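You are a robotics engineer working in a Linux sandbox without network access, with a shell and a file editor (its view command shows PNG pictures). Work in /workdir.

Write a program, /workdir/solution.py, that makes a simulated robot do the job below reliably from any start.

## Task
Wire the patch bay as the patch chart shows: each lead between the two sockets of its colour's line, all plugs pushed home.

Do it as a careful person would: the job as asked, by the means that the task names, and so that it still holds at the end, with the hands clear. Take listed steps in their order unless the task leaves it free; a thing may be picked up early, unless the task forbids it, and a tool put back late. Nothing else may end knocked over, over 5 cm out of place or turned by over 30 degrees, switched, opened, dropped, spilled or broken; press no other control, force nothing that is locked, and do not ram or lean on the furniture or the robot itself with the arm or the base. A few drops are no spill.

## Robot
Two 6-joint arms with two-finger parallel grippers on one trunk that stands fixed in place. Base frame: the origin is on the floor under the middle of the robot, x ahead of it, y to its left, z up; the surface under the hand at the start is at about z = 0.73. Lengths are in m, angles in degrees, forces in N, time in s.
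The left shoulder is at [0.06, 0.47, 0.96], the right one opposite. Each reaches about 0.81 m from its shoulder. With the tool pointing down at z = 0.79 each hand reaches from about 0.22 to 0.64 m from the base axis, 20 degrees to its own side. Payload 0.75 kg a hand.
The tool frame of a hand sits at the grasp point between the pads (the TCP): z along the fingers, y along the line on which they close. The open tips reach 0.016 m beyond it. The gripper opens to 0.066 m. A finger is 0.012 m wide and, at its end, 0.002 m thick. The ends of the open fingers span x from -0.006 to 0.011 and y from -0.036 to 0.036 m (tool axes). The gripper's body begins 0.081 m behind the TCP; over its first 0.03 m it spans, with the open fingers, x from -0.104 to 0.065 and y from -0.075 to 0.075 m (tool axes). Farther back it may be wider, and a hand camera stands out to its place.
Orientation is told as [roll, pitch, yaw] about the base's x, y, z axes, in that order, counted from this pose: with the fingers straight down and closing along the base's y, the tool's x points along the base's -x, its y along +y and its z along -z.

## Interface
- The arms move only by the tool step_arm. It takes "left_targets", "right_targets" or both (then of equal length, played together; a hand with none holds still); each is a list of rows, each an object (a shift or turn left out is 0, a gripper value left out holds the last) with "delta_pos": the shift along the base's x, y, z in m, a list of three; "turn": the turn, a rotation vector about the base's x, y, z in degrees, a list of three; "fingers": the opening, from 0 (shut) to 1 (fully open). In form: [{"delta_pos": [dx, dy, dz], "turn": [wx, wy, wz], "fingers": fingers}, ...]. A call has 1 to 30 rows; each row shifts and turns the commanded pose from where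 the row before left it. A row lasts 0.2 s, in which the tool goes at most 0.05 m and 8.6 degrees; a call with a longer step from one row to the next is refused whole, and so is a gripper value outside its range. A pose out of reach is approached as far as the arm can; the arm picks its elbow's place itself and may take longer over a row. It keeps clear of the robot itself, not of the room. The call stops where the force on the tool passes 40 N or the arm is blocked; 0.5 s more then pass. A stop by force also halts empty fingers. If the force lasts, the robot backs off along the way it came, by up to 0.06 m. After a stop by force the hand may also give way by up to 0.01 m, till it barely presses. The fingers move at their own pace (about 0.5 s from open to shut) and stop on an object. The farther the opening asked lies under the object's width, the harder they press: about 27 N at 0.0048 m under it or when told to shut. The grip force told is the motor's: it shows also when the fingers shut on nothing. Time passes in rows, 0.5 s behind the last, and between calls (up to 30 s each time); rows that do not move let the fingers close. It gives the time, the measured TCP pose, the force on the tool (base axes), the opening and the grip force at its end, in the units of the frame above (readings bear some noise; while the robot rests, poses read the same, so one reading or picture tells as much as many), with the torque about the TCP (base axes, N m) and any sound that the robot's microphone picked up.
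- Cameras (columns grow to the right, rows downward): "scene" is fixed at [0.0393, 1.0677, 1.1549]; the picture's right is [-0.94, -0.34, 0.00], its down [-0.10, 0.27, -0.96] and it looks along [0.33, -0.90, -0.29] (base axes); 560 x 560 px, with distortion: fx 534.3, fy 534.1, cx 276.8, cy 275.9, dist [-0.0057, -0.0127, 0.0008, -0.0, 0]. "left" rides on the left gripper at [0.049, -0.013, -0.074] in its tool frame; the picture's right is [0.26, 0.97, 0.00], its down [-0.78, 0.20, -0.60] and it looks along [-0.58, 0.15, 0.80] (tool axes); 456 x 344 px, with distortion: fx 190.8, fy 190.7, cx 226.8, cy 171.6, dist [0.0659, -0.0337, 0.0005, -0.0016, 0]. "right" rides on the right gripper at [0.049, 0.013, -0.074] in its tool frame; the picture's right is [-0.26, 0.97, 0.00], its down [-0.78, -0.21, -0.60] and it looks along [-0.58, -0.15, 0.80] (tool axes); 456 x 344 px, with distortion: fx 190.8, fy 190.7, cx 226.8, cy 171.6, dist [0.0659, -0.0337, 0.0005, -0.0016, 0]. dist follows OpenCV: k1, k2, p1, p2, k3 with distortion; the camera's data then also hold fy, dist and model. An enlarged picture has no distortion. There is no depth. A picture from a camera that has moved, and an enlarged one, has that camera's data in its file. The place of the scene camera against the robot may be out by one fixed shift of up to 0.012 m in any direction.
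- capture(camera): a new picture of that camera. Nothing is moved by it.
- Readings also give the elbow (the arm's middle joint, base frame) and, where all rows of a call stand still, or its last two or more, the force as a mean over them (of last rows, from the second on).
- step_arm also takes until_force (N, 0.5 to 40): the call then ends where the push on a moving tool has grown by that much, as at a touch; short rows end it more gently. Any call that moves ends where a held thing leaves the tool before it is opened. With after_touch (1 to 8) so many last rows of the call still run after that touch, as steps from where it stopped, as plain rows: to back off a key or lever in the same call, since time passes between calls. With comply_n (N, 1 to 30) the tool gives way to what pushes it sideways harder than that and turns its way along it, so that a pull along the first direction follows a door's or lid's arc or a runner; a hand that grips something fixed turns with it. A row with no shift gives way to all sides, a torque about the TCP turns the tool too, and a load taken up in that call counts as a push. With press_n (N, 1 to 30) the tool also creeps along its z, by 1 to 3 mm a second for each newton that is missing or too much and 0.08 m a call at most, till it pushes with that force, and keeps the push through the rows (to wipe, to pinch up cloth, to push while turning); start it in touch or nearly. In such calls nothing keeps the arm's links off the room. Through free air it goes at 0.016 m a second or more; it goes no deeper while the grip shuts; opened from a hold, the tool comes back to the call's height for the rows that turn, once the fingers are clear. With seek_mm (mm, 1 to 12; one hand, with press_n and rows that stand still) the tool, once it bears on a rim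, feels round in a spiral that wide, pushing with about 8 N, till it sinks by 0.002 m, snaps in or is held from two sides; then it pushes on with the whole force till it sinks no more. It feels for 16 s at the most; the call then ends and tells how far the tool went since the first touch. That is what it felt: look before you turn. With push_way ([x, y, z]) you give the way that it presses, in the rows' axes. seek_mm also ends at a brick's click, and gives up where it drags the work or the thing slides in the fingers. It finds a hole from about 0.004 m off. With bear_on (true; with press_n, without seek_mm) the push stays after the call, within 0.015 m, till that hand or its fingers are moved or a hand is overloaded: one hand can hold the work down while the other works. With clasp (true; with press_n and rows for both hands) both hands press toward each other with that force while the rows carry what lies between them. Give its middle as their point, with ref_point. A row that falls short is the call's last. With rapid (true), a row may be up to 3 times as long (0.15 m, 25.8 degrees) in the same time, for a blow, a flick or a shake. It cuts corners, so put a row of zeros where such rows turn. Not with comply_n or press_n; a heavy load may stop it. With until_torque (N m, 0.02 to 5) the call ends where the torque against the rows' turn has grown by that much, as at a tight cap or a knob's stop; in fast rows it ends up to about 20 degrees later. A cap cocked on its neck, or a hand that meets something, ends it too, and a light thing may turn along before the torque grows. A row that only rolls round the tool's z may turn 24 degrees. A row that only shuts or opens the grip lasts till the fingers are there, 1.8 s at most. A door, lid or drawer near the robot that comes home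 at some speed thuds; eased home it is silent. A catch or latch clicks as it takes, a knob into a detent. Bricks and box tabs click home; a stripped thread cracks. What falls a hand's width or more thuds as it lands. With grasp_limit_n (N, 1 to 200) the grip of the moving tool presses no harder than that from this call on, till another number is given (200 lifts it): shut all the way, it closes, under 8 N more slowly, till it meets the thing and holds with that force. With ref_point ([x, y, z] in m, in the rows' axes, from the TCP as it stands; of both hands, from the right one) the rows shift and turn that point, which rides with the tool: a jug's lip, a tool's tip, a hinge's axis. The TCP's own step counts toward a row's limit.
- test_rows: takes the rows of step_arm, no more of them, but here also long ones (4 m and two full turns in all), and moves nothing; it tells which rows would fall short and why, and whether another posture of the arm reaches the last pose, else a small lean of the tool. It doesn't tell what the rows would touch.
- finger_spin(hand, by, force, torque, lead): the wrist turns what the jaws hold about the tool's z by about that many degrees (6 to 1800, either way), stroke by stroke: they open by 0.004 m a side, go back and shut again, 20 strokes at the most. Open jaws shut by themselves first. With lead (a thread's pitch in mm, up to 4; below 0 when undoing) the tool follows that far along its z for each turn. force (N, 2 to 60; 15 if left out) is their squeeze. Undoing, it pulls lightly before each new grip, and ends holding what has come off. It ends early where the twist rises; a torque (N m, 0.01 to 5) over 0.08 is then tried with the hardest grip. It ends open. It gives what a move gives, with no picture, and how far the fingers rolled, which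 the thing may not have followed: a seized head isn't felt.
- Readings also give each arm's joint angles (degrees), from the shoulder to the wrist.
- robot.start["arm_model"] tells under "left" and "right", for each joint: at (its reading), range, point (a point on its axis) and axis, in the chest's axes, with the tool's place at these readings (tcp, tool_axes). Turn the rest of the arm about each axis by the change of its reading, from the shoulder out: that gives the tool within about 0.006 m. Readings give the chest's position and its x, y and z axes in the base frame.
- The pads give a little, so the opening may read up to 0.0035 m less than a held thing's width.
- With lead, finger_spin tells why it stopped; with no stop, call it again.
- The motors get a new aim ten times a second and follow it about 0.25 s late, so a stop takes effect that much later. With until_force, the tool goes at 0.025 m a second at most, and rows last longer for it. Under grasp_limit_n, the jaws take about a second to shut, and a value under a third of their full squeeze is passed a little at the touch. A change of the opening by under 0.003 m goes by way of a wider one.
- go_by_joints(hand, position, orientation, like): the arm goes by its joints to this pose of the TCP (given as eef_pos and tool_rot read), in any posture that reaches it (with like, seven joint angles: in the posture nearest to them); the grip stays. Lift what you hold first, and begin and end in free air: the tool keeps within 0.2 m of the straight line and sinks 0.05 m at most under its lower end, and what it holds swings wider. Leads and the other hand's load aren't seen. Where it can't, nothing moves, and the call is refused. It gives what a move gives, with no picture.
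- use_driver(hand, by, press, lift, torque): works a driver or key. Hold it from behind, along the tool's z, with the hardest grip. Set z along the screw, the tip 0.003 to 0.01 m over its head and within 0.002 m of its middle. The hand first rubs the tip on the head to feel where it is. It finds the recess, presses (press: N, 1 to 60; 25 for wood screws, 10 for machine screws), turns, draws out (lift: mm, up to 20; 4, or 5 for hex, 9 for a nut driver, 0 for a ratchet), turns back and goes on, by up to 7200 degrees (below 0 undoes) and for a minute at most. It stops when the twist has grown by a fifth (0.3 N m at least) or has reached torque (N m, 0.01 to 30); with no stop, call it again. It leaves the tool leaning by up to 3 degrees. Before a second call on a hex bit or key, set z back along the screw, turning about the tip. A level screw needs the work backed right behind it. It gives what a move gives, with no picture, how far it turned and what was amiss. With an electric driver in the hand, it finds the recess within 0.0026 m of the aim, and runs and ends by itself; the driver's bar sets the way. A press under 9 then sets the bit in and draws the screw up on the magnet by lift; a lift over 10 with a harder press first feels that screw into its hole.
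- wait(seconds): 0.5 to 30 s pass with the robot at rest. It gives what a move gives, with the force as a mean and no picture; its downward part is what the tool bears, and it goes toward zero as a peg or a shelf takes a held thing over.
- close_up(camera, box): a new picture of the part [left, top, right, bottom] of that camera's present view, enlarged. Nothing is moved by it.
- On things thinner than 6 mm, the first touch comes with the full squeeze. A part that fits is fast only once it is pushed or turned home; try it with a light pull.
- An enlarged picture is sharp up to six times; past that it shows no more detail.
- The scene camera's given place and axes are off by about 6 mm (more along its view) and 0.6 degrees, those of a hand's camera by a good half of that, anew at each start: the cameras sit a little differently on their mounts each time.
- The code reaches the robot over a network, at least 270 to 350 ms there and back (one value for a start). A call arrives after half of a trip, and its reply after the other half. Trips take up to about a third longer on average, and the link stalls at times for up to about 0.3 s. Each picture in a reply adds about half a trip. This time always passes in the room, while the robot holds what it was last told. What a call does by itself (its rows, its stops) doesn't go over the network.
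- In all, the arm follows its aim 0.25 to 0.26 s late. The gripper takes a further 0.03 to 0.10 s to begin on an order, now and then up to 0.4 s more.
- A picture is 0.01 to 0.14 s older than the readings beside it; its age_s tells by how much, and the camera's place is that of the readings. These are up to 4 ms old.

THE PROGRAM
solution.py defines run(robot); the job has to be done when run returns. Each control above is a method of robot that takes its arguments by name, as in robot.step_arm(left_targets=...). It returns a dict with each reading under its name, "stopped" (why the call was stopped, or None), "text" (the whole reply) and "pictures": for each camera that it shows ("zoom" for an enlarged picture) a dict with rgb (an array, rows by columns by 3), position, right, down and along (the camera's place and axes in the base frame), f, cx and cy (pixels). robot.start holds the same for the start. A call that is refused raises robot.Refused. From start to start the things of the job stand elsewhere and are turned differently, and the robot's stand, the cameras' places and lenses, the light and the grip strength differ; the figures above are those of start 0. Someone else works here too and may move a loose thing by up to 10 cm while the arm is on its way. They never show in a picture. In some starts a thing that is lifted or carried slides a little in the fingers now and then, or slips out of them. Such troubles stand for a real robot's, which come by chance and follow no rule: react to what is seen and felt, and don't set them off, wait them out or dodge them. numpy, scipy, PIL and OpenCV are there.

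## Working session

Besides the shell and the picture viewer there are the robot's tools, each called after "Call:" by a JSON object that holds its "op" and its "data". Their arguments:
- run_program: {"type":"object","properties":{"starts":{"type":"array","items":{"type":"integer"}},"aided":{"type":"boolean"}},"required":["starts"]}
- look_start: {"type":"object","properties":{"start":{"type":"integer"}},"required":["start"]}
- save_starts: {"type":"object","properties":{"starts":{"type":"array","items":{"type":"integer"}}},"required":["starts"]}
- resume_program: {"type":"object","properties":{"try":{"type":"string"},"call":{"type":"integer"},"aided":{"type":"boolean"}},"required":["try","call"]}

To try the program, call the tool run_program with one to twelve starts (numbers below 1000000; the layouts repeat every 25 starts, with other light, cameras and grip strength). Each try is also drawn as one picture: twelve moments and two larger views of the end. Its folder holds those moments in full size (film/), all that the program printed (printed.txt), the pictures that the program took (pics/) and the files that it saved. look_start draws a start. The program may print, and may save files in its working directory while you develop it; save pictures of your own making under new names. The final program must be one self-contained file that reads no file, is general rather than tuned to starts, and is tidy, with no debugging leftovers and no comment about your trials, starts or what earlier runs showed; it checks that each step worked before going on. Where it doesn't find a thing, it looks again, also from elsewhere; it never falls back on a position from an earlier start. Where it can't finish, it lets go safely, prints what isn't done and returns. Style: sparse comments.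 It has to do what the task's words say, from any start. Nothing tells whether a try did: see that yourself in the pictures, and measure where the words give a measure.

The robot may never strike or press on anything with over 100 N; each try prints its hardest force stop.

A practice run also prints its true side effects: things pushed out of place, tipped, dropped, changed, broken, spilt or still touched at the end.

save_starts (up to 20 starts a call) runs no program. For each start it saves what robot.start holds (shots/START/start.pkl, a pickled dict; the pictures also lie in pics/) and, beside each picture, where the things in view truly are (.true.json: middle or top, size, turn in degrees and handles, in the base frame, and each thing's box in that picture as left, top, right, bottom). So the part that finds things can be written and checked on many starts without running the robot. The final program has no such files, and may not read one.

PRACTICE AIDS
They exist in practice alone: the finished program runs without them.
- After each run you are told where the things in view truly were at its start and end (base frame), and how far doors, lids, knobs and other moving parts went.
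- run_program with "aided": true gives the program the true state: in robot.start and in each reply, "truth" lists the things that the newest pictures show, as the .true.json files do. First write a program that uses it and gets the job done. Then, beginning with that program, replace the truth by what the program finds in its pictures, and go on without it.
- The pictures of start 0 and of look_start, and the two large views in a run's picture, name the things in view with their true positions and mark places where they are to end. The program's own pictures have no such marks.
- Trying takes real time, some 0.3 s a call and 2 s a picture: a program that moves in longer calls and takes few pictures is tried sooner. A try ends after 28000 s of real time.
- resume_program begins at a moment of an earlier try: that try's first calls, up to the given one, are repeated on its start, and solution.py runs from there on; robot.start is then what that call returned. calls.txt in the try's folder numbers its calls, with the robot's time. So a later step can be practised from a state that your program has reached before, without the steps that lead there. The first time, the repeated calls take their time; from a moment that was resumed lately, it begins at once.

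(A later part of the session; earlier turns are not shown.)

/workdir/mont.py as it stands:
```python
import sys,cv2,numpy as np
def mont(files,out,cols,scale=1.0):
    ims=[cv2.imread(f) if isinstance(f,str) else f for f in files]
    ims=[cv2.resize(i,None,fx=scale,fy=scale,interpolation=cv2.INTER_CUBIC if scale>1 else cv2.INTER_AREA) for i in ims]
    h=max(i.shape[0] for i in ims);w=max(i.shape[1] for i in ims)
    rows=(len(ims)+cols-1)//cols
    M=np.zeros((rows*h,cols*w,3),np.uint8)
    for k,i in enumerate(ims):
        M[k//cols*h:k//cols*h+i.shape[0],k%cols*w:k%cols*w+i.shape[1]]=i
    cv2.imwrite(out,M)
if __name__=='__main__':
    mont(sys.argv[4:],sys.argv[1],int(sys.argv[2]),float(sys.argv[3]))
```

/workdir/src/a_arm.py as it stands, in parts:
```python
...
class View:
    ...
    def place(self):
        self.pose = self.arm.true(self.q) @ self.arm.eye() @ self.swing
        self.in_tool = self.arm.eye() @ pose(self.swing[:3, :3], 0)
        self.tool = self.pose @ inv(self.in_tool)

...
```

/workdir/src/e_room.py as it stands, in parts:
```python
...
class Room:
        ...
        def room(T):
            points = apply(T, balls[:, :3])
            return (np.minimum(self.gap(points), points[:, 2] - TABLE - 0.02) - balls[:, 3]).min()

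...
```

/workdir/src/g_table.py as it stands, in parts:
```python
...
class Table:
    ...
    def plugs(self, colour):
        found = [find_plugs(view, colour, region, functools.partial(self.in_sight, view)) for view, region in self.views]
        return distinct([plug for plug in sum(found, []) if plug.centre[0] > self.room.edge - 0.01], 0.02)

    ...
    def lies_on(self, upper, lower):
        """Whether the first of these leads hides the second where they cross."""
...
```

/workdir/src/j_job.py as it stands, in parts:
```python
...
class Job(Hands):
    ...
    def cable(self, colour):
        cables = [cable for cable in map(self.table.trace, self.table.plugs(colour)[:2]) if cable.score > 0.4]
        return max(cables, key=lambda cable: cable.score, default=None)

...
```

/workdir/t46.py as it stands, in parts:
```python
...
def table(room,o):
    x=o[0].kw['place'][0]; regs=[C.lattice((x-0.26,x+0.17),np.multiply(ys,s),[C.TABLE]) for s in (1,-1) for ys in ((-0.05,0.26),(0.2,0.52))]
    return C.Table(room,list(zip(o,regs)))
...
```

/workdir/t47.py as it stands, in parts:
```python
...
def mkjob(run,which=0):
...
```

```bash
cd /workdir && cat src/c_bay.py src/d_plugs.py
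```

```text
# ---------------------------------------------------------------- the bay

SOCKETS = np.array([[0, (3.5 - column) * 0.033, (row - 0.5) * 0.040] for row in range(2) for column in range(8)])
PANEL_HEIGHT = TABLE + 0.0555


def nut_pattern(cell):
    y, z = np.abs(np.meshgrid(*[np.arange(-0.0088, 0.00881, cell)] * 2))
    pattern = np.where(np.maximum(z, z / 2 + y * 0.866) < 0.007, 0.62, 1.0)
    pattern[np.hypot(y, z) < 0.0037] = 0.15
    return cv2.GaussianBlur(pattern.astype(np.float32), (0, 0), 0.0005 / cell)


class Bay:
    """The panel's place, fitted together with both arms' errors to all sightings of its sockets.

    Its frame lies amid the sockets, with x into the panel and z up.
    """

    JITTER = np.r_[[0.12 * DEG] * 3, [0.0003] * 3]

    def __init__(self, rig):
        self.rig, self.sightings, self.place = rig, [], None

    @property
    def pose(self):
        return pose(rot(Z * self.place[3]), self.place[:3])

    def socket(self, index):
        return apply(self.pose, SOCKETS[index])

    def mouth(self, index):
        return self.pose @ pose(np.eye(3), SOCKETS[index])

    def recognise(self, view):
        """Takes in a view that shows all sixteen sockets; tells whether it does."""
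        for grid in find_grids(view):
            rays = view.rays(grid)
            flat = rays[:, :2] / rays[:, 2:]
            _, turn, shift = cv2.solvePnP(SOCKETS, flat, np.eye(3), None, flags=cv2.SOLVEPNP_SQPNP)
            seen = pose(rot(turn), shift[:, 0])
            T = view.pose @ seen
            miss = np.abs(view.project(SOCKETS, inv(seen)) - grid).max()
            if miss < 2.5 and T[2, 2] > 0.96 and T[0, 0] > 0.7 and abs(T[2, 3] - PANEL_HEIGHT) < 0.05:
                if self.place is None:
                    self.place = np.r_[T[:3, 3], heading(T[:3, 0]) * DEG]
                blank = apply(T, SOCKETS + [0, 0.0135, 0])
                view.arm.white = np.median(sample(view.rgb, view.project(blank)), 0) + 3.0
                return self.learn(view, T @ inv(self.pose))
        return False

    def empty_sockets(self, view, panel):
        """Numbers and pixels of the empty sockets in view."""
        cell = 0.0004
        y, z = np.meshgrid(np.arange(-0.145, 0.145, cell), np.arange(-0.045, 0.045, cell))
        px = view.project(apply(panel, np.dstack([0 * y, y, z])))
        pattern = nut_pattern(cell)
        half = len(pattern) // 2
        fit = cv2.matchTemplate(sample(view.rgb.mean(2).astype(np.float32), px), pattern, cv2.TM_CCOEFF_NORMED)
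        whole = cv2.erode(view.inside(px).astype(np.uint8), np.ones_like(pattern, np.uint8))[half:-half, half:-half]
        peaks = (fit == cv2.dilate(fit, np.ones((15, 15)))) & (fit > 0.8) & (whole > 0)
        found = {}
        for v, u in np.argwhere(peaks[1:-1, 1:-1]) + 1:
            tops = [(a - c) / (2 * (a + c - 2 * b) - 1e-9) for a, b, c in (fit[v, u - 1:u + 2], fit[v - 1:v + 2, u])]
            spot = np.r_[0, [y[0, 0], z[0, 0]] + cell * (np.add([u, v], tops) + half)]
            off = np.linalg.norm(SOCKETS - spot, axis=1)
            if off.min() < 0.014 and fit[v, u] > found.get(off.argmin(), [0])[0]:
                found[off.argmin()] = fit[v, u], view.project(apply(panel, spot))
        return np.array(list(found), int), np.array([px for _, px in found.values()])

    def linearise(self, view, index, px):
        """Misses in pixels, and their slopes along the arm's errors and the bay's place."""
        arm, points = view.arm, self.socket(index)
        view.place()
        axes, pivots, _ = arm.chain(view.q + arm.bend(view.levers, arm.errors))
        R, t = view.pose[:3, :3], view.pose[:3, 3]

        def about(axes, pivots):
            return np.cross(axes, points[:, None] - pivots)

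        def along(axes):
            return np.tile(axes, (len(points), 1, 1))

        joints = about(axes, pivots)
        moves = np.concatenate([-joints, -joints[:, 1:5] * view.levers[1:5, None], -about(R.T, t),
                                -along(view.tool[:3, :3].T), along(np.eye(3)), about(Z, self.place[:3])], 1) @ R
        c, rays = (points - t) @ R, view.rays(px)
        flat = c[:, :2] / c[:, 2:]
        slopes = (moves[..., :2] - flat[:, None] * moves[..., 2:]) / c[:, None, 2:]
        f = view.lens["f"]
        return f * (rays[:, :2] / rays[:, 2:] - flat).ravel(), f * slopes.transpose(0, 2, 1).reshape(2 * len(c), -1)

    def match(self, view, guess=np.eye(4)):
        """The empty sockets in view, without those that disagree with the rest."""
        index, px = self.empty_sockets(view, guess @ self.pose)
        while len(index):
            miss, slopes = self.linearise(view, index, px)
            J = slopes[:, 10:16] * 20 * self.JITTER
            rest = miss - J @ np.linalg.solve(J.T @ J + 0.1 * np.eye(6), J.T @ miss)
            rest = np.hypot(rest[::2], rest[1::2])
            if rest.max() < view.lens["f"] * 0.005:
                break
            index, px = np.delete(index, rest.argmax()), np.delete(px, rest.argmax(), 0)
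        return index, px

    def learn(self, view, guess=np.eye(4)):
        """Adds a view to the fit; tells whether it shows any socket."""
        index, px = self.match(view, guess)
        if len(index):
            self.sightings.append((view, index, px))
            self.fit()
        return len(index) > 0

    def follow(self, view, slide=0.002):
        """Updates the place of the bay, which may slide on the table; gives the empty sockets in view."""
        index, px = self.match(view)
        if len(index):
            miss, slopes = self.linearise(view, index, px)
            spread = np.r_[2 * self.JITTER, slide, slide, 0, slide / 0.19]
            J = slopes[:, 10:] * spread
            step = spread * np.linalg.solve(J.T @ J + 0.2 * np.eye(10), J.T @ miss)
            self.place = self.place + step[6:]
            log('follow', index, step[6:9] * 1000, step[9] / DEG)
        return index

    def find_hole(self, view, index):
        """The pose of a socket's mouth from a view between the fingers, or None."""
        angles = np.arange(0, 360, 15) * DEG
        ring = np.c_[0 * angles, np.cos(angles), np.sin(angles)]
        grey = np.log(cv2.GaussianBlur(view.rgb.mean(2).astype(np.float32) + 8, (0, 0), 0.7))

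        def contrast(offsets, inner, outer):
            centres = SOCKETS[index] + np.c_[np.zeros(len(offsets)), offsets]
            a, b = (sample(grey, view.project(apply(self.pose, centres[:, None] + r * ring))) for r in (inner, outer))
            return np.sort(np.minimum(b - a, 1.0), axis=1)[:, 6:].mean(1)

        grid = lattice(*[np.arange(-0.005, 0.0051, 0.0005)] * 2)
        start = grid[contrast(grid, 0.0029, 0.0047).argmax()]
        best, score = climb(lambda offsets: contrast(offsets, 0.0033, 0.0039), start, [0.0003] * 2, 3)
        log('hole', best * 1000, round(score, 2))
        return self.mouth(index) @ pose(np.eye(3), np.r_[0, best]) if score > 0.4 else None

    def fit(self):
        left, right = self.rig.arms
        n = len(Arm.SPREAD)
        spread = np.r_[Arm.SPREAD, Arm.SPREAD, 1, 1, 0.001, 1]
        for _ in range(6):
            now = np.r_[left.errors, right.errors, self.place]
            prior = np.r_[np.zeros(2 * n), self.place[:2], PANEL_HEIGHT, self.place[3]]
            H, g = np.diag(spread ** -2.0), (prior - now) / spread ** 2
            for view, index, px in self.sightings:
                miss, slopes = self.linearise(view, index, px)
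                jitter = slopes[:, 10:16] * self.JITTER
                weighted = np.linalg.solve(jitter @ jitter.T + 0.1 * np.eye(len(miss)), slopes).T
                own = np.r_[np.arange(n) + n * (view.arm is right), 2 * n + np.arange(4)]
                H[np.ix_(own, own)] += weighted @ slopes
                g[own] += weighted @ miss
            step = np.linalg.solve(H, g)
            left.errors, right.errors, self.place = np.split(now + step, [n, 2 * n])
            if np.abs(step).max() < 3e-4:
                break


# ---------------------------------------------------------------- plugs

# Tints as the logarithms of red and of blue over green, with the panel as white.
TINTS = {"red": (1.1, -0.05), "orange": (0.62, -0.9), "yellow": (0.15, -1.1), "green": (-0.8, -0.55),
         "blue": (-0.55, 0.62), "purple": (0.42, 0.68), "white": (0.0, 0.0)}
# The table's tint, and how a deep shadow shifts every tint.
WOOD, SHADOW = np.array([0.26, -0.46]), np.array([0.14, -0.33])
# A plug's radius, and the places of its parts along it from the middle of its coloured body.
RADIUS, SHOULDER, TIP, TAIL = 0.007, 0.015, 0.045, -0.025


def ramp(value, zero, one):
    return np.clip((value - zero) / (one - zero), 0, 1).astype(np.float32)


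def shades(view):
    """How surely each pixel has each lead's colour, or is black, grey or wood."""
    rgb = cv2.GaussianBlur(view.rgb.astype(np.float32) + 3, (0, 0), 0.7) / view.arm.white
    tint = np.log(rgb[..., ::2] / rgb[..., 1:2]) - WOOD
    value, plain = rgb.max(2), np.linalg.norm(tint, axis=2) < 0.15
    levels = view.arm.levels
    levels.append(np.median(value[plain]) if plain.sum() > 500 else np.percentile(value, 70))
    value /= max(levels[-1], 0.9 * np.median(levels))
    tint -= ramp(np.log(value), -0.3, -1)[..., None] * SHADOW
    ways = np.array(list(TINTS.values())) - WOOD
    nearest = np.argmax(tint @ ways.T - (ways ** 2).sum(1) / 2, axis=2)
    lit = ramp(value, 0.25, 0.4)
    maps = {name: lit * (nearest == k) * ramp(tint @ way / (way @ way), 0.3, 0.7)
            for k, (name, way) in enumerate(zip(TINTS, ways))}
    maps["black"] = 1 - lit
    maps["grey"] = np.maximum(maps["white"], maps["black"])
    maps["white"] *= ramp(value, 0.65, 0.9)
    maps["wood"] = ramp(np.linalg.norm(tint, axis=2), 0.28, 0.14) * ramp(value, 0.2, 0.3)
    return maps


def climb(score, start, steps, rounds=4):
    """Pattern search for the best parameters; score takes many sets at once."""
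    moves = lattice(*[(0, -1, 1)] * len(start))
    best, steps = np.array(start, float), np.array(steps, float)
    for _ in range(rounds):
        for _ in range(8):
            scores = score(best + moves * steps)
            best = best + moves[scores.argmax()] * steps
            if not scores.argmax():
                break
        steps /= 2
    return best, scores.max()


def plug_score(view, colour, centres, axes):
    """How well plugs with these middles and directions match the picture, from 0 to 1."""
    sight = unit(centres - view.pose[:3, 3])
    side = unit(np.cross(axes, sight))
    lean = (axes * sight).sum(1, keepdims=True)
    slant = np.abs(lean) / np.sqrt(1 - lean ** 2)

    def mean(name, along, across, bulge=0):
        s, t = (g.ravel() for g in np.meshgrid(along, across))
        s = s + bulge * np.sign(s) * slant * np.sqrt(np.maximum(RADIUS ** 2 - t ** 2, 0))
        points = centres[:, None] + s[..., None] * axes[:, None] + t[:, None] * side[:, None]
        return sample(view.shades[name], view.project(points)).mean(1)

    length = np.linspace(-0.012, 0.012, 7)
    body = mean(colour, length, np.linspace(-0.0058, 0.0058, 5))
    beside = mean(colour, length, [-0.0082, 0.0082])
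    ends = (mean(colour, [-0.0135, 0.0135], [-0.005, 0.005], 1) - mean(colour, [-0.0165, 0.0165], [-0.005, 0.005], 1))
    reach = np.linspace(0.025, 0.041, 6)
    pin = mean("grey", reach, [-0.0022, 0, 0.0022]) - 0.5 * mean("grey", reach, [-0.0042, 0.0042])
    relief = mean("black", [-0.019, -0.022], [-0.0015, 0.0015]) - mean("black", [0.019, 0.022], [-0.0015, 0.0015]) / 2
    cable = mean(colour, [-0.029, -0.033], [0]) - mean(colour, [0.029, 0.033], [0])
    return 0.5 * body - 0.3 * beside + 0.15 * ends + 0.2 * pin + 0.1 * relief + 0.05 * cable


class Plug:
    def __init__(self, colour, centre, axis, score):
        self.colour, self.centre, self.axis, self.score = colour, centre, axis, score

    def at(self, along):
        return self.centre + np.multiply.outer(along, self.axis)

    def moved(self, T):
        return Plug(self.colour, apply(T, self.centre), T[:3, :3] @ self.axis, self.score)


def lying(params):
    x, y, yaw = params.T
    return np.c_[x, y, 0 * x + TABLE + RADIUS], np.c_[np.cos(yaw), np.sin(yaw), 0 * x]


def trailing(view, plug):
    """How well a cable shows behind a plug, farther out than a pin would reach."""
    ways = level(heading(-plug.axis) + np.arange(-40, 41, 4))
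    points = plug.at(-0.03) + np.multiply.outer(np.arange(0.02, 0.036, 0.003), ways)
    return sample(view.shades[plug.colour], view.project(points)).mean(0).max()


def find_plugs(view, colour, region, in_sight=lambda point: True):
    """Plugs of this colour that lie on the table within the bounds of these points, the surest first."""
    cell, low, high = 0.0015, np.min(region, 0)[:2], np.max(region, 0)[:2]
    grid = np.dstack(np.broadcast_arrays(*np.ix_(*map(np.arange, low, high, (cell, cell))), TABLE + RADIUS))
    px = view.project(grid)
    cover = cv2.GaussianBlur(sample(view.shades[colour], px) * view.inside(px), (0, 0), 0.005 / cell)
    seeds = grid[(cover == cv2.dilate(cover, np.ones((7, 7)))) & (cover > 0.5) & (cover < 0.97)]

    def score(params):
        return plug_score(view, colour, *lying(params))

    plugs = []
    for seed in filter(in_sight, seeds):
        turns = np.c_[np.tile(seed[:2], (36, 1)), np.arange(36) * 10 * DEG]
        scores = score(turns)
        if scores.max() < 0.3:
            continue
        first = turns[scores.argmax()]
        tries = [climb(score, first + [0, 0, flip], [0.002, 0.002, 6 * DEG]) for flip in (0, np.pi)]
        both = [Plug(colour, *(v[0] for v in lying(best[None])), value) for best, value in tries]
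        plugs.append(max(both, key=lambda plug: plug.score + 0.25 * trailing(view, plug)))
    return distinct([p for p in plugs if p.score > 0.45], 0.012)


def triangulate(views, plug):
    """The plug as several views show it together; it may be propped up."""
    sight = plug.centre - views[-1].pose[:3, 3]

    def placed(params):
        x, y, rise, yaw, tilt = params.T[..., None]
        centres = plug.centre + x * X + y * Y + rise * sight / sight[2]
        return centres, np.cos(tilt) * level(yaw[:, 0]) + np.sin(tilt) * Z

    def score(params):
        return np.mean([plug_score(view, plug.colour, *placed(params)) for view in views], 0)

    starts = lattice([0], [0], np.arange(0, 0.06, 0.003), [heading(plug.axis)], np.arange(-40, 41, 10) * DEG)
    best, value = climb(score, starts[score(starts).argmax()], [0.001, 0.001, 0.003, 3, 5 * DEG], 2)
    return Plug(plug.colour, *(v[0] for v in placed(best[None])), value)


def distinct(plugs, gap):
    kept = []
    for plug in sorted(plugs, key=lambda p: -p.score):
        if all(np.linalg.norm(plug.centre - p.centre) > gap for p in kept):
            kept.append(plug)
    return kept


# Points on a plug's edges, seen from behind: place along it, radius, angle round it, and slope if on a flank.
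FAR, NEAR = np.r_[112:145:8, -144:-111:8], np.r_[-60:61:12]
EDGES = np.array(
    [(place, radius, angle * DEG, np.nan) for place, radius, angles in (
        (-0.0242, 0.0029, FAR), (-0.0152, 0.0041, NEAR), (-0.0147, 0.0063, FAR), (0.0148, 0.0068, NEAR),
        (0.0442, 0.003, NEAR)) for angle in angles]
    + [(place, radius + slope * (place - first), side * 90 * DEG, slope) for first, last, radius, slope in (
        (-0.023, -0.017, 0.0031, 0.12), (-0.012, 0.012, 0.0067, 0), (0.026, 0.043, 0.0031, 0))
       for place in np.linspace(first, last, 8) for side in (1, -1)])


def outlines(centres, axes, eye):
    """Points on the edges of many plugs, and the edges' normals across the line of sight."""
    place, radius, angle, slope = EDGES.T[..., None]
    centres, axes, flank = centres[:, None], axes[:, None], ~np.isnan(slope)
    side = unit(np.cross(axes, centres - eye))
    near = np.cross(axes, side)
    angle = angle - flank * np.sign(angle) * radius / ((eye - centres) * near).sum(2, keepdims=True)
    out = np.cos(angle) * near + np.sin(angle) * side
    points = centres + place * axes + radius * out
    tangents = np.where(flank, axes + np.nan_to_num(slope) * out, np.cos(angle) * side - np.sin(angle) * near)
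    return points, unit(np.cross(tangents, points - eye))


def edge_score(view, centres, axes, upto=TIP):
    points, normals = (v[:, EDGES[:, 0] <= upto] for v in outlines(centres, axes, view.pose[:3, 3]))
    a, b = (sample(view.soft, view.project(points + s * normals)) for s in (0.0005, -0.0005))
    return np.minimum(np.linalg.norm(a - b, axis=2) / 2, 1).mean(1)


def edge_offsets(view, points, normals, reach):
    """How far along the normals the picture's edges lie, and how distinct they are."""
    cell = 0.25 * np.linalg.norm(points[0] - view.pose[:3, 3]) / view.lens["f"]
    t = np.arange(-int(2 * reach / cell) - 4, int(2 * reach / cell) + 5) * cell
    line = sample(view.soft, view.project(points[:, None] + t[:, None] * normals[:, None]))
    step, t = np.linalg.norm(line[:, 8:] - line[:, :-8], axis=2), t[4:-4]
    step = cv2.blur(step, (3, 1))
    peak = (step == cv2.dilate(step, np.ones((1, 7)))) * np.sqrt(step) * np.exp(-0.5 * (t / reach) ** 2)
    best = peak.argmax(1)
    return t[best], ramp(step[np.arange(len(best)), best], 0.15, 0.8) * (np.abs(t[best]) < 1.9 * reach)


def fit_outline(view, plug, spread):
    """The plug nearby whose outline follows the picture; spread is for its shift and turn in the tool's axes."""
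    prior, R = plug, np.kron(np.eye(2), view.tool[:3, :3])
    weights = R @ np.diag(np.array(spread) ** -2.0) @ R.T
    for reach in (0.0006, 0.0004, 0.0003):
        points, normals = (v[0] for v in outlines(plug.centre[None], plug.axis[None], view.pose[:3, 3]))
        offsets, trust = edge_offsets(view, points, normals, reach)
        trust *= view.inside(view.project(points), 3)
        J = np.c_[normals, np.cross(points - plug.centre, normals)]
        back = np.r_[prior.centre - plug.centre, np.cross(plug.axis, prior.axis)]
        step = np.zeros(6)
        for _ in range(5):
            w = trust / (1 + ((offsets - J @ step) / (0.5 * reach)) ** 2) / 0.0004 ** 2
            step = np.linalg.solve(J.T * w @ J + weights, J.T @ (w * offsets) + weights @ back)
        agreed = np.mean(trust * (np.abs(offsets - J @ step) < 0.0003))
        plug = Plug(plug.colour, plug.centre + step[:3], rot(step[3:]) @ plug.axis, agreed)
    return plug


def find_held(view, guess):
    """The plug between the fingers, in the tool frame."""
    R = view.tool[:3, :3]

    def placed(params):
        along, y, lift, tilt = params.T[..., None]
        up = np.cross(Y, guess.axis)
        centres = guess.centre + along * guess.axis + y * Y + lift * up
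        return apply(view.tool, centres), (np.cos(tilt) * guess.axis + np.sin(tilt) * up) @ R.T

    def score(params):
        return edge_score(view, *placed(params))

    fits = []
    for slide, tilt in ((2, 4), (8, 12), (14, 36)):
        grid = lattice(range(-slide, slide + 1), (-0.8, 0, 0.8), [0], range(-tilt, tilt + 1, 2))
        grid *= [0.001, 0.001, 0.001, DEG]
        for start in grid[np.argsort(-score(grid))[:2]]:
            best = climb(score, start, [0.0005, 0.0003, 0.001, DEG], 2)[0]
            plug = Plug(guess.colour, *(v[0] for v in placed(best[None])), 0)
            fits.append(fit_outline(view, plug, [0.002, 0.0007, 0.002, DEG, 5 * DEG, DEG]))
        plug = max(fits, key=lambda p: p.score)
        if plug.score > 0.8:
            break
    return plug.moved(inv(view.tool))


def find_seated(view, colour, mouth):
    """The plug that stands in a socket, in the frame of its mouth, or None."""
    places = lattice(np.arange(-0.046, -0.008, 0.0005), np.arange(-0.003, 0.0031, 0.0005), [0])
    centres, axes = apply(mouth, places), np.tile(mouth[:3, 0], (len(places), 1))
    edges, tints = edge_score(view, centres, axes, SHOULDER), plug_score(view, colour, centres, axes)
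    best = np.argmax(edges + tints / 2)
    log('seated', colour, places[best, :2] * 1000, round(edges[best], 2), round(tints[best], 2))
    return Plug(colour, places[best], X, edges[best]) if edges[best] > 0.6 and tints[best] > 0.3 else None
```

```bash
cd /workdir && cat src/h_insert.py src/f_chart.py src/dev_rec.py src/x_full.py; cat lib.py t47.py
```

```text
# ---------------------------------------------------------------- gripping and plugging in

GAPE, RELEASE, PINCH, HOME = 0.028, 0.022, 0.018, 0.0295
# A cable is carried with so light a squeeze that it slips out rather than pull the bay along.
CABLE_SQUEEZE = 4


def finger_corners(opening):
    return FINGERTIP + lattice((-0.006, 0.006), (-opening / 2, opening / 2), [0])


def grasp_pose(plug, pitch, roll, along=-0.003, opening=2 * RADIUS):
    """The tool's pose for gripping a plug, with the lowest corner of the fingertips level with its underside."""
    R = aimed(heading(plug.axis), pitch + np.arcsin(plug.axis[2]) / DEG, roll)
    depth = RADIUS - 0.0008 + ((finger_corners(opening) - FINGERTIP) @ R[2]).min()
    return pose(R, plug.at(along) - R @ FINGERTIP - R[:, 2] * depth / R[2, 2])


def pinch_pose(point, yaw, pitch):
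    """The tool's pose that has its fingertips at this point."""
    R = aimed(yaw, pitch)
    return pose(R, point - R @ FINGERTIP + 0.004 * abs(R[2, 0]) * Z)


def raised(T, height):
    """The tool's pose drawn up in the plane of its fingers."""
    return shifted(T, height * unit(Z - T[2, 1] * T[:3, 1]))


def pitch_of(held):
    return np.arctan2(held.axis[2], -held.axis[0]) / DEG


def carrying(held, centre, yaw, roll=0, tilt=0):
    """The tool's pose that has the held plug's middle here, and its pin raised by about this tilt."""
    R = aimed(yaw, np.clip(pitch_of(held), -15, 35) + tilt, roll)
    return pose(R, centre - R @ held.centre)


def setting_down(held, plug, roll):
    """The tool's pose that lays the held plug on the table where this one is."""
    T = carrying(held, plug.centre, heading(plug.axis), roll)
    under = apply(T, held.at(np.array([TAIL, -SHOULDER, SHOULDER, TIP])))[:, 2] - [0.003, RADIUS, RADIUS, 0.003]
    return shifted(T, (TABLE + 0.001 - min(*under, *apply(T, finger_corners(RELEASE))[:, 2])) * Z)


def insertion_pose(held, mouth, roll, tip):
    """The tool's pose that has the held plug's tip at this place in the frame of a socket's mouth."""
    across = unit(np.cross(np.cross(held.axis, Y), held.axis))
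    in_tool = pose(np.c_[held.axis, across, np.cross(held.axis, across)], held.at(TIP))
    return mouth @ pose(rot(X * roll * DEG), tip) @ inv(in_tool)


def firm(held):
    """Whether the pads hold enough of the plug's body to push it home."""
    along = (FINGERTIP[0] - held.centre[0]) / held.axis[0]
    return -0.013 < along < 0.007 and held.at(along)[2] < 0.0155 and 8 < pitch_of(held) < 45


class Insertion:
    """Brings a held plug into a socket. Lengths here are in millimetres, in the frame of the socket's mouth."""

    NUDGES = [(0, 0), (0, 0), (0, 0.8), (0, -0.8), (1.2, 0), (-1.2, 0), (0, 1.5), (0, -1.5)]

    def __init__(self, arm, bay, held, socket, roll):
        self.arm, self.bay, self.held, self.socket, self.roll = arm, bay, held, socket, roll
        self.mouth, self.snapped, self.jammed = bay.mouth(socket), False, False

    def pose(self, *tip):
        return insertion_pose(self.held, self.mouth, self.roll, np.array(tip) / 1000)

    def joints(self, *tip):
        q = self.arm.solve(self.pose(*tip))
        if q is None:
            raise Trouble("the socket is out of reach")
        return q

    @property
    def tip(self):
        return 1000 * apply(inv(self.mouth) @ self.arm.tool, self.held.at(TIP))

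    def through(self, tips):
        self.arm.steer(self.arm.aims([self.arm.q] + [self.joints(*tip) for tip in tips]))

    def sight(self, hole=True):
        """Measures anew how the plug sits in the fingers and where the hole is."""
        arm = self.arm
        note('standoff', colour=self.held.colour, held=vars(self.held), sock=self.socket)
        plug = apply(arm.tool, self.held.at(np.array([-0.03, 0.05])))
        view = arm.rig.look(arm, np.r_[plug, apply(self.mouth, [0.008 * Z])])
        held = find_held(view, self.held)
        log('held', round(held.score, 2), held.centre * 1000, round(pitch_of(held), 1), arm.opening)
        if arm.opening < 0.008 or held.score < 0.5:
            raise Trouble("the plug is no longer in the fingers")
        self.held = held
        if not firm(held):
            raise Trouble("the plug has slid in the fingers")
        mouth = self.bay.find_hole(view, self.socket) if hole else self.mouth
        if mouth is not None:
            self.mouth = mouth
        return mouth is not None

    def enter(self, y, z):
        """Feels the tip into the hole."""
        self.arm.move(self.pose(-4, y, z), step=0.005)
        log('near', self.tip)
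        if abs(self.tip[1] - y) > 2 or abs(self.tip[2] - z) > 1:
            self.arm.move(self.pose(-2.5, y, z), step=0.005)
            log('near', self.tip)
        if np.hypot(*self.tip[1:]) > 7:
            raise Trouble("the plug is held back")
        wobble = [(2.5 + k / 10, y + 2 * np.sin(k * np.pi / 2.5), z + 0.9 * np.sin(k * np.pi / 7.5)) for k in range(16)]
        self.through([(x, y, z) for x in (-1.5, -0.5, 0.5, 1.5)] + wobble)
        log('poke', self.tip)
        trim = np.array([0.0, y, z])
        for _ in range(2):
            if self.tip[0] > 2.5:
                break
            trim[1:] += [y, z] - self.tip[1:]
            self.through([trim / 2 + 2.5 * X, trim + 2.5 * X, trim + 3 * X, trim + 4 * X])
            log('again', self.tip)
        if self.tip[0] > 1.5:
            self.through([(x, 0, 0) for x in (5.5, 7, 8)])
            log('confirm', self.tip)
        return self.tip[0] > 5 and np.hypot(*self.tip[1:]) < 4

    def push(self):
        """Pushes along the socket, harder only as needed, till the plug snaps home."""
        arm, sounds = self.arm, self.arm.rig.sounds
        force, trim, heard = 0, np.zeros(6), len(sounds)
        for _ in range(16):
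            depth = self.tip[0]
            goal, here = self.joints(min(depth + 5, 33), 0, 0), self.joints(depth, 0, 0)
            aim = goal + arm.PLAY * np.sign(goal - here) + arm.give(self.held.centre, force * self.mouth[:3, 0]) + trim
            stopped = arm.steer(np.linspace(arm.aim, aim, 5)[1:])["stopped"]
            log('push', force, self.tip)
            if stopped or "snap" in sounds[heard:] or force >= 20 or self.tip[0] > 33:
                break
            trim += 0.6 * (self.joints(self.tip[0], 0, 0) - arm.q)
            force += 4 * (self.tip[0] - depth < 2.5)
        arm.steer(np.linspace(arm.aim, self.joints(self.tip[0], 0, 0), 5)[1:])
        log('unloaded', self.tip)
        self.snapped = "snap" in sounds[heard:] and self.tip[0] > 24

    def finish(self):
        for _ in range(2):
            self.push()
            if self.snapped:
                return
            self.sight(hole=False)
            if self.tip[0] > 27.5:
                return
        self.jammed = self.tip[0] < 21
        raise Trouble("the plug does not go home")

    def resume(self):
        self.sight(hole=False)
        self.finish()

    def withdraw(self):
        if self.tip[0] > -22:
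            self.through([(x, 0, 0) for x in np.arange(self.tip[0], -22, -4)])
        self.arm.move(self.pose(-30, 0, 35), step=0.012)

    def run(self):
        misses = 0
        for y, z in self.NUDGES:
            self.arm.move(self.pose(-14, -1.5 * self.arm.sign, 0), step=0.008)
            if not self.sight():
                misses += 1
                if misses > 1:
                    raise Trouble("the socket was not seen")
            elif self.enter(y, z):
                return self.finish()
        raise Trouble("the plug did not find the socket")


# ---------------------------------------------------------------- the chart

DOTS = SOCKETS * [1, 0.048 / 0.033, 0.057 / 0.040]


def read_chart(view):
    """The chart's pose and, for each colour, its lower and upper socket; None if it does not show well."""
    for grid in find_grids(view):
        rays = view.rays(grid)
        _, turn, shift = cv2.solvePnP(DOTS, rays[:, :2] / rays[:, 2:], np.eye(3), None, flags=cv2.SOLVEPNP_SQPNP)
        board = view.pose @ pose(rot(turn), shift[:, 0])
        warp = cv2.findHomography(DOTS[:, 1:], rays[:, :2] / rays[:, 2:])[0]

        def colours(points):
            flat = np.c_[points[:, 1:], np.ones(len(points))] @ warp.T
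            return sample(view.rgb.astype(np.float32) + 3, pixels(view.lens, flat * np.sign(flat[:, 2:])))

        fits = {}
        for lower, upper in itertools.product(range(8), range(8, 16)):
            line = np.linspace(DOTS[lower], DOTS[upper], 41)[7:-7]
            aside = 0.005 * unit(np.cross(X, line[-1] - line[0]))
            ink, paper = colours(line), np.maximum(colours(line + aside), colours(line - aside))
            tint = np.log(ink[:, ::2] / ink[:, 1:2]) - np.median(np.log(paper[:, ::2] / paper[:, 1:2]), 0)
            strong = np.linalg.norm(tint, axis=1) > 0.25
            nearest = np.argmax(tint @ unit(np.array(list(TINTS.values())) + 1e-9)[:-1].T, 1)
            for k, name in enumerate(TINTS):
                fits[name, lower, upper] = np.mean(strong & (nearest == k))
            outline = np.maximum(*(np.min([colours(line + s * t * aside).mean(1) for t in (0.3, 0.45, 0.6)], 0)
                                   for s in (1, -1)))
            fits["white", lower, upper] = np.mean(~strong & (ink.mean(1) > 1.06 * outline))
        lines = {}
        for name in TINTS:
            (second, _), (first, ends) = sorted((fit, key[1:]) for key, fit in fits.items() if key[0] == name)[-2:]
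            if first > 0.55 and first > second + 0.15:
                lines[name] = ends
        if len(set(itertools.chain(*lines.values()))) == 2 * len(TINTS):
            return board, lines
    return None


# ---------------------------------------------------------------- development recorder
import pickle as _pickle, time as _time, traceback as _tb
np.set_printoptions(precision=4,suppress=True,linewidth=200)
_LOG=None; _REC=None
def log(*a):
    global _LOG
    if _LOG is None: _LOG=open('log.txt','w')
    print(f'[{_REC.n} t={_REC.t}]',*a,file=_LOG,flush=True)
def note(tag,**kw): _REC.note(tag,**kw)
class Recorder:
    def __init__(self, robot, name='rec.pkl'):
        global _REC
        _REC=self; self.t=0
        self._r=robot; self.start=robot.start; self.Refused=robot.Refused; self.n=0
        self.f=open(name,'wb'); self._put('start',{},robot.start); self.t0=_time.time()
    def _put(self,name,args,r):
        r=dict(r)
        if 'pictures' in r:
            r['pictures']={k:{**{a:b for a,b in p.items() if a!='rgb'},'png':cv2.imencode('.png',p['rgb'])[1].tobytes()} for k,p in r['pictures'].items()}
        _pickle.dump((name,args,r),self.f); self.f.flush()
    def note(self,tag,**kw):
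        _pickle.dump(('note',tag,kw),self.f); self.f.flush()
    def __getattr__(self,name):
        def f(**kw):
            r=getattr(self._r,name)(**kw); self.n+=1; self.t=r.get('time',self.t)
            self._put(name,kw,r)
            extra=[l for l in r['text'].split('\n') if l and 'stops so far' not in l and not l.startswith(('left_','right_','chest','time','taken','truth')) and 'allow' not in l and 'of its own' not in l and not l.startswith(('stops so far','stopped in','stops'))]
            if extra or r['stopped']: log('  ',name,r['stopped'],extra)
            return r
        return f
np.set_printoptions(precision=3,suppress=True,linewidth=250)
LIMIT=2600
_run=run; _report=Job.report
def _rep(job):
    with job.safely(): job.overlook()
    log('HOME',sorted(job.home),'setbacks',dict(job.setbacks))
    _report(job)
Job.report=_rep
def run(robot):
    try: _run(Recorder(robot))
    except Exception: log(_tb.format_exc()); raise
import pickle,cv2,numpy as np,glob,sys
np.set_printoptions(precision=4,suppress=True,linewidth=170)
def load(path):
    out=[]
    with open(path,'rb') as f:
        while True:
            try: e=pickle.load(f)
            except Exception: break
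            if e[0]!='note':
                for p in e[2].get('pictures',{}).values(): p['rgb']=cv2.imdecode(np.frombuffer(p.pop('png'),'u1'),1)
            out.append(e)
    return out
def core():
    import types
    m=types.ModuleType('core'); sys.modules['core']=m
    for f in sorted(glob.glob('/workdir/src/[a-w]_*.py')): exec(compile(open(f).read(),f,'exec'),m.__dict__)
    m.log=lambda *a: print('   ',*a); m.note=lambda *a,**k: None
    return m
class Fake:
    def __init__(s,start): s.start=start
def views(C,path):
    """all hand views of a record, with the latest note"""
    log=load(path); rig=C.Rig(Fake(log[0][2])); out=[]; tag=None;n=0;kw={}
    for name,args,r in log[1:]:
        if name=='note': tag=args;kw=r; continue
        n+=1
        if 'left_eef_pos' in r:
            rig.state.update(r)
            for a in rig.arms: a.update()
        if name in('capture','close_up') and args['camera']!='scene':
            a=rig.arms[args['camera']=='right']; v=C.View(a,list(r['pictures'].values())[0]); v.tag=tag; v.n=n; v.kw=kw; out.append(v)
    return rig,out
def draw(C,im,v,p,col=(255,0,255),txt=None,k=1):
    px=v.project(p.at(np.array([-0.015,0.015,0.045])))*k
    a,b,c=[tuple(np.clip(q,-9999,9999).round().astype(int).tolist()) for q in px]
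    cv2.line(im,a,c,col,1,cv2.LINE_AA); cv2.circle(im,c,2,col,-1); cv2.circle(im,a,1,(0,255,255),-1); cv2.circle(im,b,1,(0,255,255),-1)
    cv2.putText(im,txt or f'{p.colour[0]}{p.score*100:.0f}',(a[0]+3,a[1]+14),0,0.4,(255,255,255),1,cv2.LINE_AA)
def replay(C,path):
    """views placed with the calibration noted in the run"""
    rig,V=views(C,path); bay=C.Bay(rig)
    for e in load(path):
        if e[0]=='note' and e[1]=='calibrated':
            for a,er,w in zip(rig.arms,e[2]['errors'],e[2]['white']): a.errors=er; a.white=w
            bay.place=e[2]['place']; break
    for v in V: v.place()
    return rig,bay,V
def bright(v,g=0.75): return (255*(v.rgb[:,:,::-1]/255.)**g).astype('u1').copy()
def scenes(path):
    out=[];tag=None
    for name,args,r in load(path)[1:]:
        if name=='note': tag=r.get('what',args)
        elif args.get('camera')=='scene':
            im=(255*(list(r['pictures'].values())[0]['rgb'][:,:,::-1]/255.)**0.7).astype('u1').copy(); cv2.putText(im,str(tag),(5,25),0,0.9,(0,255,255),2); out.append(im)
    return out
# offline planner check of the new job with recorded overviews
from top import *
import time
X,Y,Z,DEG=C.X,C.Y,C.Z,C.DEG
np.set_printoptions(precision=3)
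def mkjob(run,which=0):
    path=f'runs/{run}/rec.pkl'
    rig,bay,V=replay(C,path); N=[e for e in load(path) if e[0]=='note' and e[1]=='calibrated'][0][2]
    job=C.Job(rig.robot); job.rig=rig; job.arms=rig.arms; job.bay=bay; job.room=C.Room(rig,bay); job.room.chart=N['chart']; job.room.middle=np.r_[N['place'][:2],C.TABLE]; job.plan(N['lines'])
    O=[v for v in V if v.tag=='over']; O=[O[i:i+4] for i in range(0,len(O)-3,4)]
    o=O[0] if which==0 else min(O,key=lambda o:abs(o[-1].n-which))
    bay.place=o[0].kw['place']; job.room.filled=dict(o[0].kw['filled'])
    regs=[C.lattice((-0.26,0.17),np.multiply(ys,s),[0])+[*bay.place[:2],C.TABLE] for s in (1,-1) for ys in ((-0.06,0.29),(0.21,0.58))]
    job.table=C.Table(job.room,list(zip(o,regs))); job.o=o; job.room.edge=job.table.front_edge()
    return job
class Stop(Exception): pass
def stop(*a,**k): raise Stop
if __name__=='__main__':
  for run in sys.argv[1:]:
    job=mkjob(run); print(run,job.bay.place,job.order,job.spreads)
    job.pinch_up=stop; job.pick=stop; job.search=lambda near=None:[]
    for c in job.order:
        print(' ',c,'takers',[a.side for a in job.takers(c)],'hang',[job.hanging(a,C.nominal_hold(c)) is not None for a in job.arms])
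    C.log=lambda *a:print('     ',*a)
    for c in job.order:
        t=time.time()
        try:
            if c==job.order[0]: job.start_lead(c)
            else: job.shift(job.cable(c),("aside",),job.is_ready,25)
        except Stop: pass
        except C.Trouble as e: print('   !',e)
        print('      t',round(time.time()-t,1))
    C.log=lambda *a:None
```

```bash
cd /workdir && cat top.py; ls runs | tr '\n' ' '; cat t42.py | head -40
```

```text
from lib import *
from mont import mont
import sys
C=core(); C.log=lambda *a:None
def top(views,place,cell=0.0012):
    """rectified top view from four overview tiles"""
    x=place[0]+np.arange(0.13,-0.29,-cell); y=place[1]+np.arange(0.6,-0.6,-cell)
    G=np.dstack(np.broadcast_arrays(x[:,None],y[None,:],0.735))
    out=np.zeros(G.shape,np.uint8); best=np.full(G.shape[:2],-1e9)
    for v in views:
        px=v.project(G); im=C.sample(v.rgb,px); h,w=v.rgb.shape[:2]
        q=np.minimum(np.minimum(px[...,0],w-px[...,0]),np.minimum(px[...,1],h-px[...,1])*3)
        q=np.where(q<0,-1e8,np.minimum(q,60)-100*np.abs(G[...,1]-v.pose[1,3])-200*(cv2.blur(im.max(2),(15,15))<45))
        m=(q>best)&(q>-1e7); out[m]=im[m]; best[m]=q[m]
    return (255*(out[:,:,::-1]/255.)**0.75).astype('u1').copy()
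def overs(path):
    rig,bay,V=replay(C,path); O=[v for v in V if v.tag=='over']
    return [O[i:i+4] for i in range(0,len(O)-3,4)]
if __name__=='__main__':
    ims=[]
    for spec in sys.argv[3:]:
        run,ns=spec.split(':'); O=overs(f'runs/{run}/rec.pkl')
        for n in ns.split(','):
            if n=='L': o=next(o for o in O if len(o[0].kw['filled'])>=7)
            elif n=='E': o=O[-1]
            else: o=min(O,key=lambda o:abs(o[-1].n-int(n)))
            im=top(o,o[0].kw['place']); cv2.putText(im,f'{run} {o[-1].n}',(5,20),0,0.7,(0,255,255),2); ims.append(im)
    mont(ims,sys.argv[1],int(sys.argv[2]),1.0)
002_start1 004_start0 005_start0 005_start13 005_start4 006_start0 006_start13 006_start4 007_start1 007_start11 007_start12 007_start15 007_start18 007_start2 007_start20 007_start23 007_start3 007_start5 007_start7 007_start9 008_start0 008_start2 008_start20 008_start9 009_start0 009_start13 009_start2 009_start20 009_start4 009_start9 010_start13 010_start20 011_start0 011_start13 011_start2 011_start20 011_start4 011_start9 012_start0 012_start13 012_start2 012_start9 013_start2 014_start0 014_start1 014_start10 014_start13 014_start14 014_start16 014_start2 014_start20 014_start4 014_start6 014_start8 014_start9 015_start1 015_start13 015_start16 015_start9 016_start25 016_start33 016_start34 016_start35 016_start41 016_start42 016_start44 016_start46 016_start47 016_start49 from top import *
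def steps(run,lo,hi,cell=0.0019):
    path=f'runs/{run}/rec.pkl'; O=overs(path); n=0; marks=[]
    for e in load(path)[1:]:
        if e[0]!='note': n+=1
        elif e[1] in('landing','shift','step'): marks.append((n,e[1],e[2]))
    ims=[]; last=0
    for i,o in enumerate(O):
      if lo<=i<hi:
        place=o[0].kw['place']; im=top(o,place,cell)
        P=lambda p:(int((place[1]+0.6-p[1])/cell),int((place[0]+0.13-p[0])/cell)); txt=''
        for k,kind,m in marks:
            if last<=k<o[0].n:
                if kind=='landing':
                    m=m['mate']; cv2.arrowedLine(im,P(m['centre']-0.02*m['axis']),P(m['centre']+0.045*m['axis']),(255,255,0),1,cv2.LINE_AA)
                elif kind=='shift':
                    cv2.arrowedLine(im,P(m['bend']),P(m['bend']+0.19*C.level(m['yaw'])),(255,255,0),1,cv2.LINE_AA,tipLength=0.05); txt+='shift '+m['colour']
                else: txt+=f"{m['colour']} {m['sock']} {m['side']}"
        cv2.putText(im,f'{run[4:]} #{i} {o[-1].n} {txt}',(150,15),0,0.5,(0,255,255),1); ims.append(im)
      last=o[0].n
    return ims
if __name__=='__main__':
    ims=[]
    for spec in sys.argv[1:]:
        run,r=spec.split(':'); lo,hi=map(int,r.split('-')); ims+=steps(run,lo,hi)
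    mont(ims,'v/a.png',3,1.0)
```

```bash
cd /workdir && cat > siminit.py <<'EOF'
from t47 import *
import pickle
runs=[f'016_start{k}' for k in (25,33,34,35,41,42,44,46,47,49)]+['015_start1','015_start13']+[f'014_start{k}' for k in (2,4,6,14,20)]+[f'007_start{k}' for k in (3,5,7,11,12,15,18,23)]
out={}
for run in runs:
    try: job=mkjob(run)
    except Exception as e: print(run,'fail',repr(e)); continue
    leads={}
    for c in job.order:
        ps=job.table.plugs(c)[:2]; cb=job.cable(c)
        if cb is None or len(ps)<2: print(run,c,'missing',len(ps),cb and cb.score)
        if cb is None: continue
        leads[c]=dict(plugs=[(p.centre,p.axis) for p in ps],path=cb.path)
    cov=[(a,b) for a in leads for b in leads if a!=b and job.table.lies_on(job.cable(a),job.cable(b))]
    st={k:v for k,v in job.rig.robot.start.items()}
    out[run]=dict(start=st,errors=[a.errors for a in job.arms],place=job.bay.place,chart=job.room.chart,lines=job.lines,edge=job.room.edge,leads=leads,cov=cov)
    print(run,len(leads),cov,job.bay.place,round(job.room.edge-job.bay.place[0],3),flush=True)
pickle.dump(out,open('sim_init.pkl','wb'))
EOF
time python3 siminit.py
```

```text
016_start25 red missing 1 0.9611752628786988
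016_start25 7 [('red', 'green')] [0.454 0.067 0.786 0.003] -0.248
016_start33 7 [('green', 'red')] [ 0.451 -0.039  0.786  0.026] -0.246
016_start34 7 [] [ 0.484 -0.048  0.786 -0.008] -0.226
016_start35 7 [] [ 0.439  0.009  0.786 -0.006] -0.241
016_start41 7 [('red', 'white')] [ 0.446 -0.036  0.786  0.003] -0.248
016_start42 7 [('red', 'green')] [0.457 0.021 0.786 0.006] -0.251
016_start44 blue missing 1 0.9572121212121207
016_start44 red missing 1 0.9346713919591416
016_start44 7 [] [ 0.427 -0.043  0.786 -0.053] -0.224
016_start46 7 [] [ 0.452 -0.037  0.786 -0.002] -0.25
016_start47 7 [('yellow', 'blue'), ('blue', 'yellow'), ('blue', 'purple'), ('purple', 'blue')] [ 0.484 -0.094  0.786 -0.087] -0.224
016_start49 7 [] [ 0.484  0.009  0.787 -0.08 ] -0.228
015_start1 7 [('orange', 'red'), ('blue', 'yellow'), ('red', 'orange')] [ 0.486 -0.002  0.786  0.047] -0.237
015_start13 7 [('orange', 'red')] [0.488 0.005 0.786 0.045] -0.235
014_start2 7 [] [ 0.492 -0.093  0.786  0.015] -0.242
014_start4 7 [] [ 0.494  0.065  0.786 -0.031] -0.238
014_start6 7 [] [0.483 0.001 0.786 0.01 ] -0.23
014_start14 7 [] [ 0.424  0.062  0.786 -0.064] -0.233
014_start20 7 [('red', 'green')] [ 0.475  0.013  0.786 -0.059] -0.226
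007_start3 fail IndexError('list index out of range')
007_start5 fail IndexError('list index out of range')
007_start7 fail IndexError('list index out of range')
007_start11 fail IndexError('list index out of range')
007_start12 fail IndexError('list index out of range')
007_start15 fail IndexError('list index out of range')
007_start18 fail IndexError('list index out of range')
007_start23 fail IndexError('list index out of range')
real	3m18.406s
user	3m14.304s
sys	0m3.368s
```

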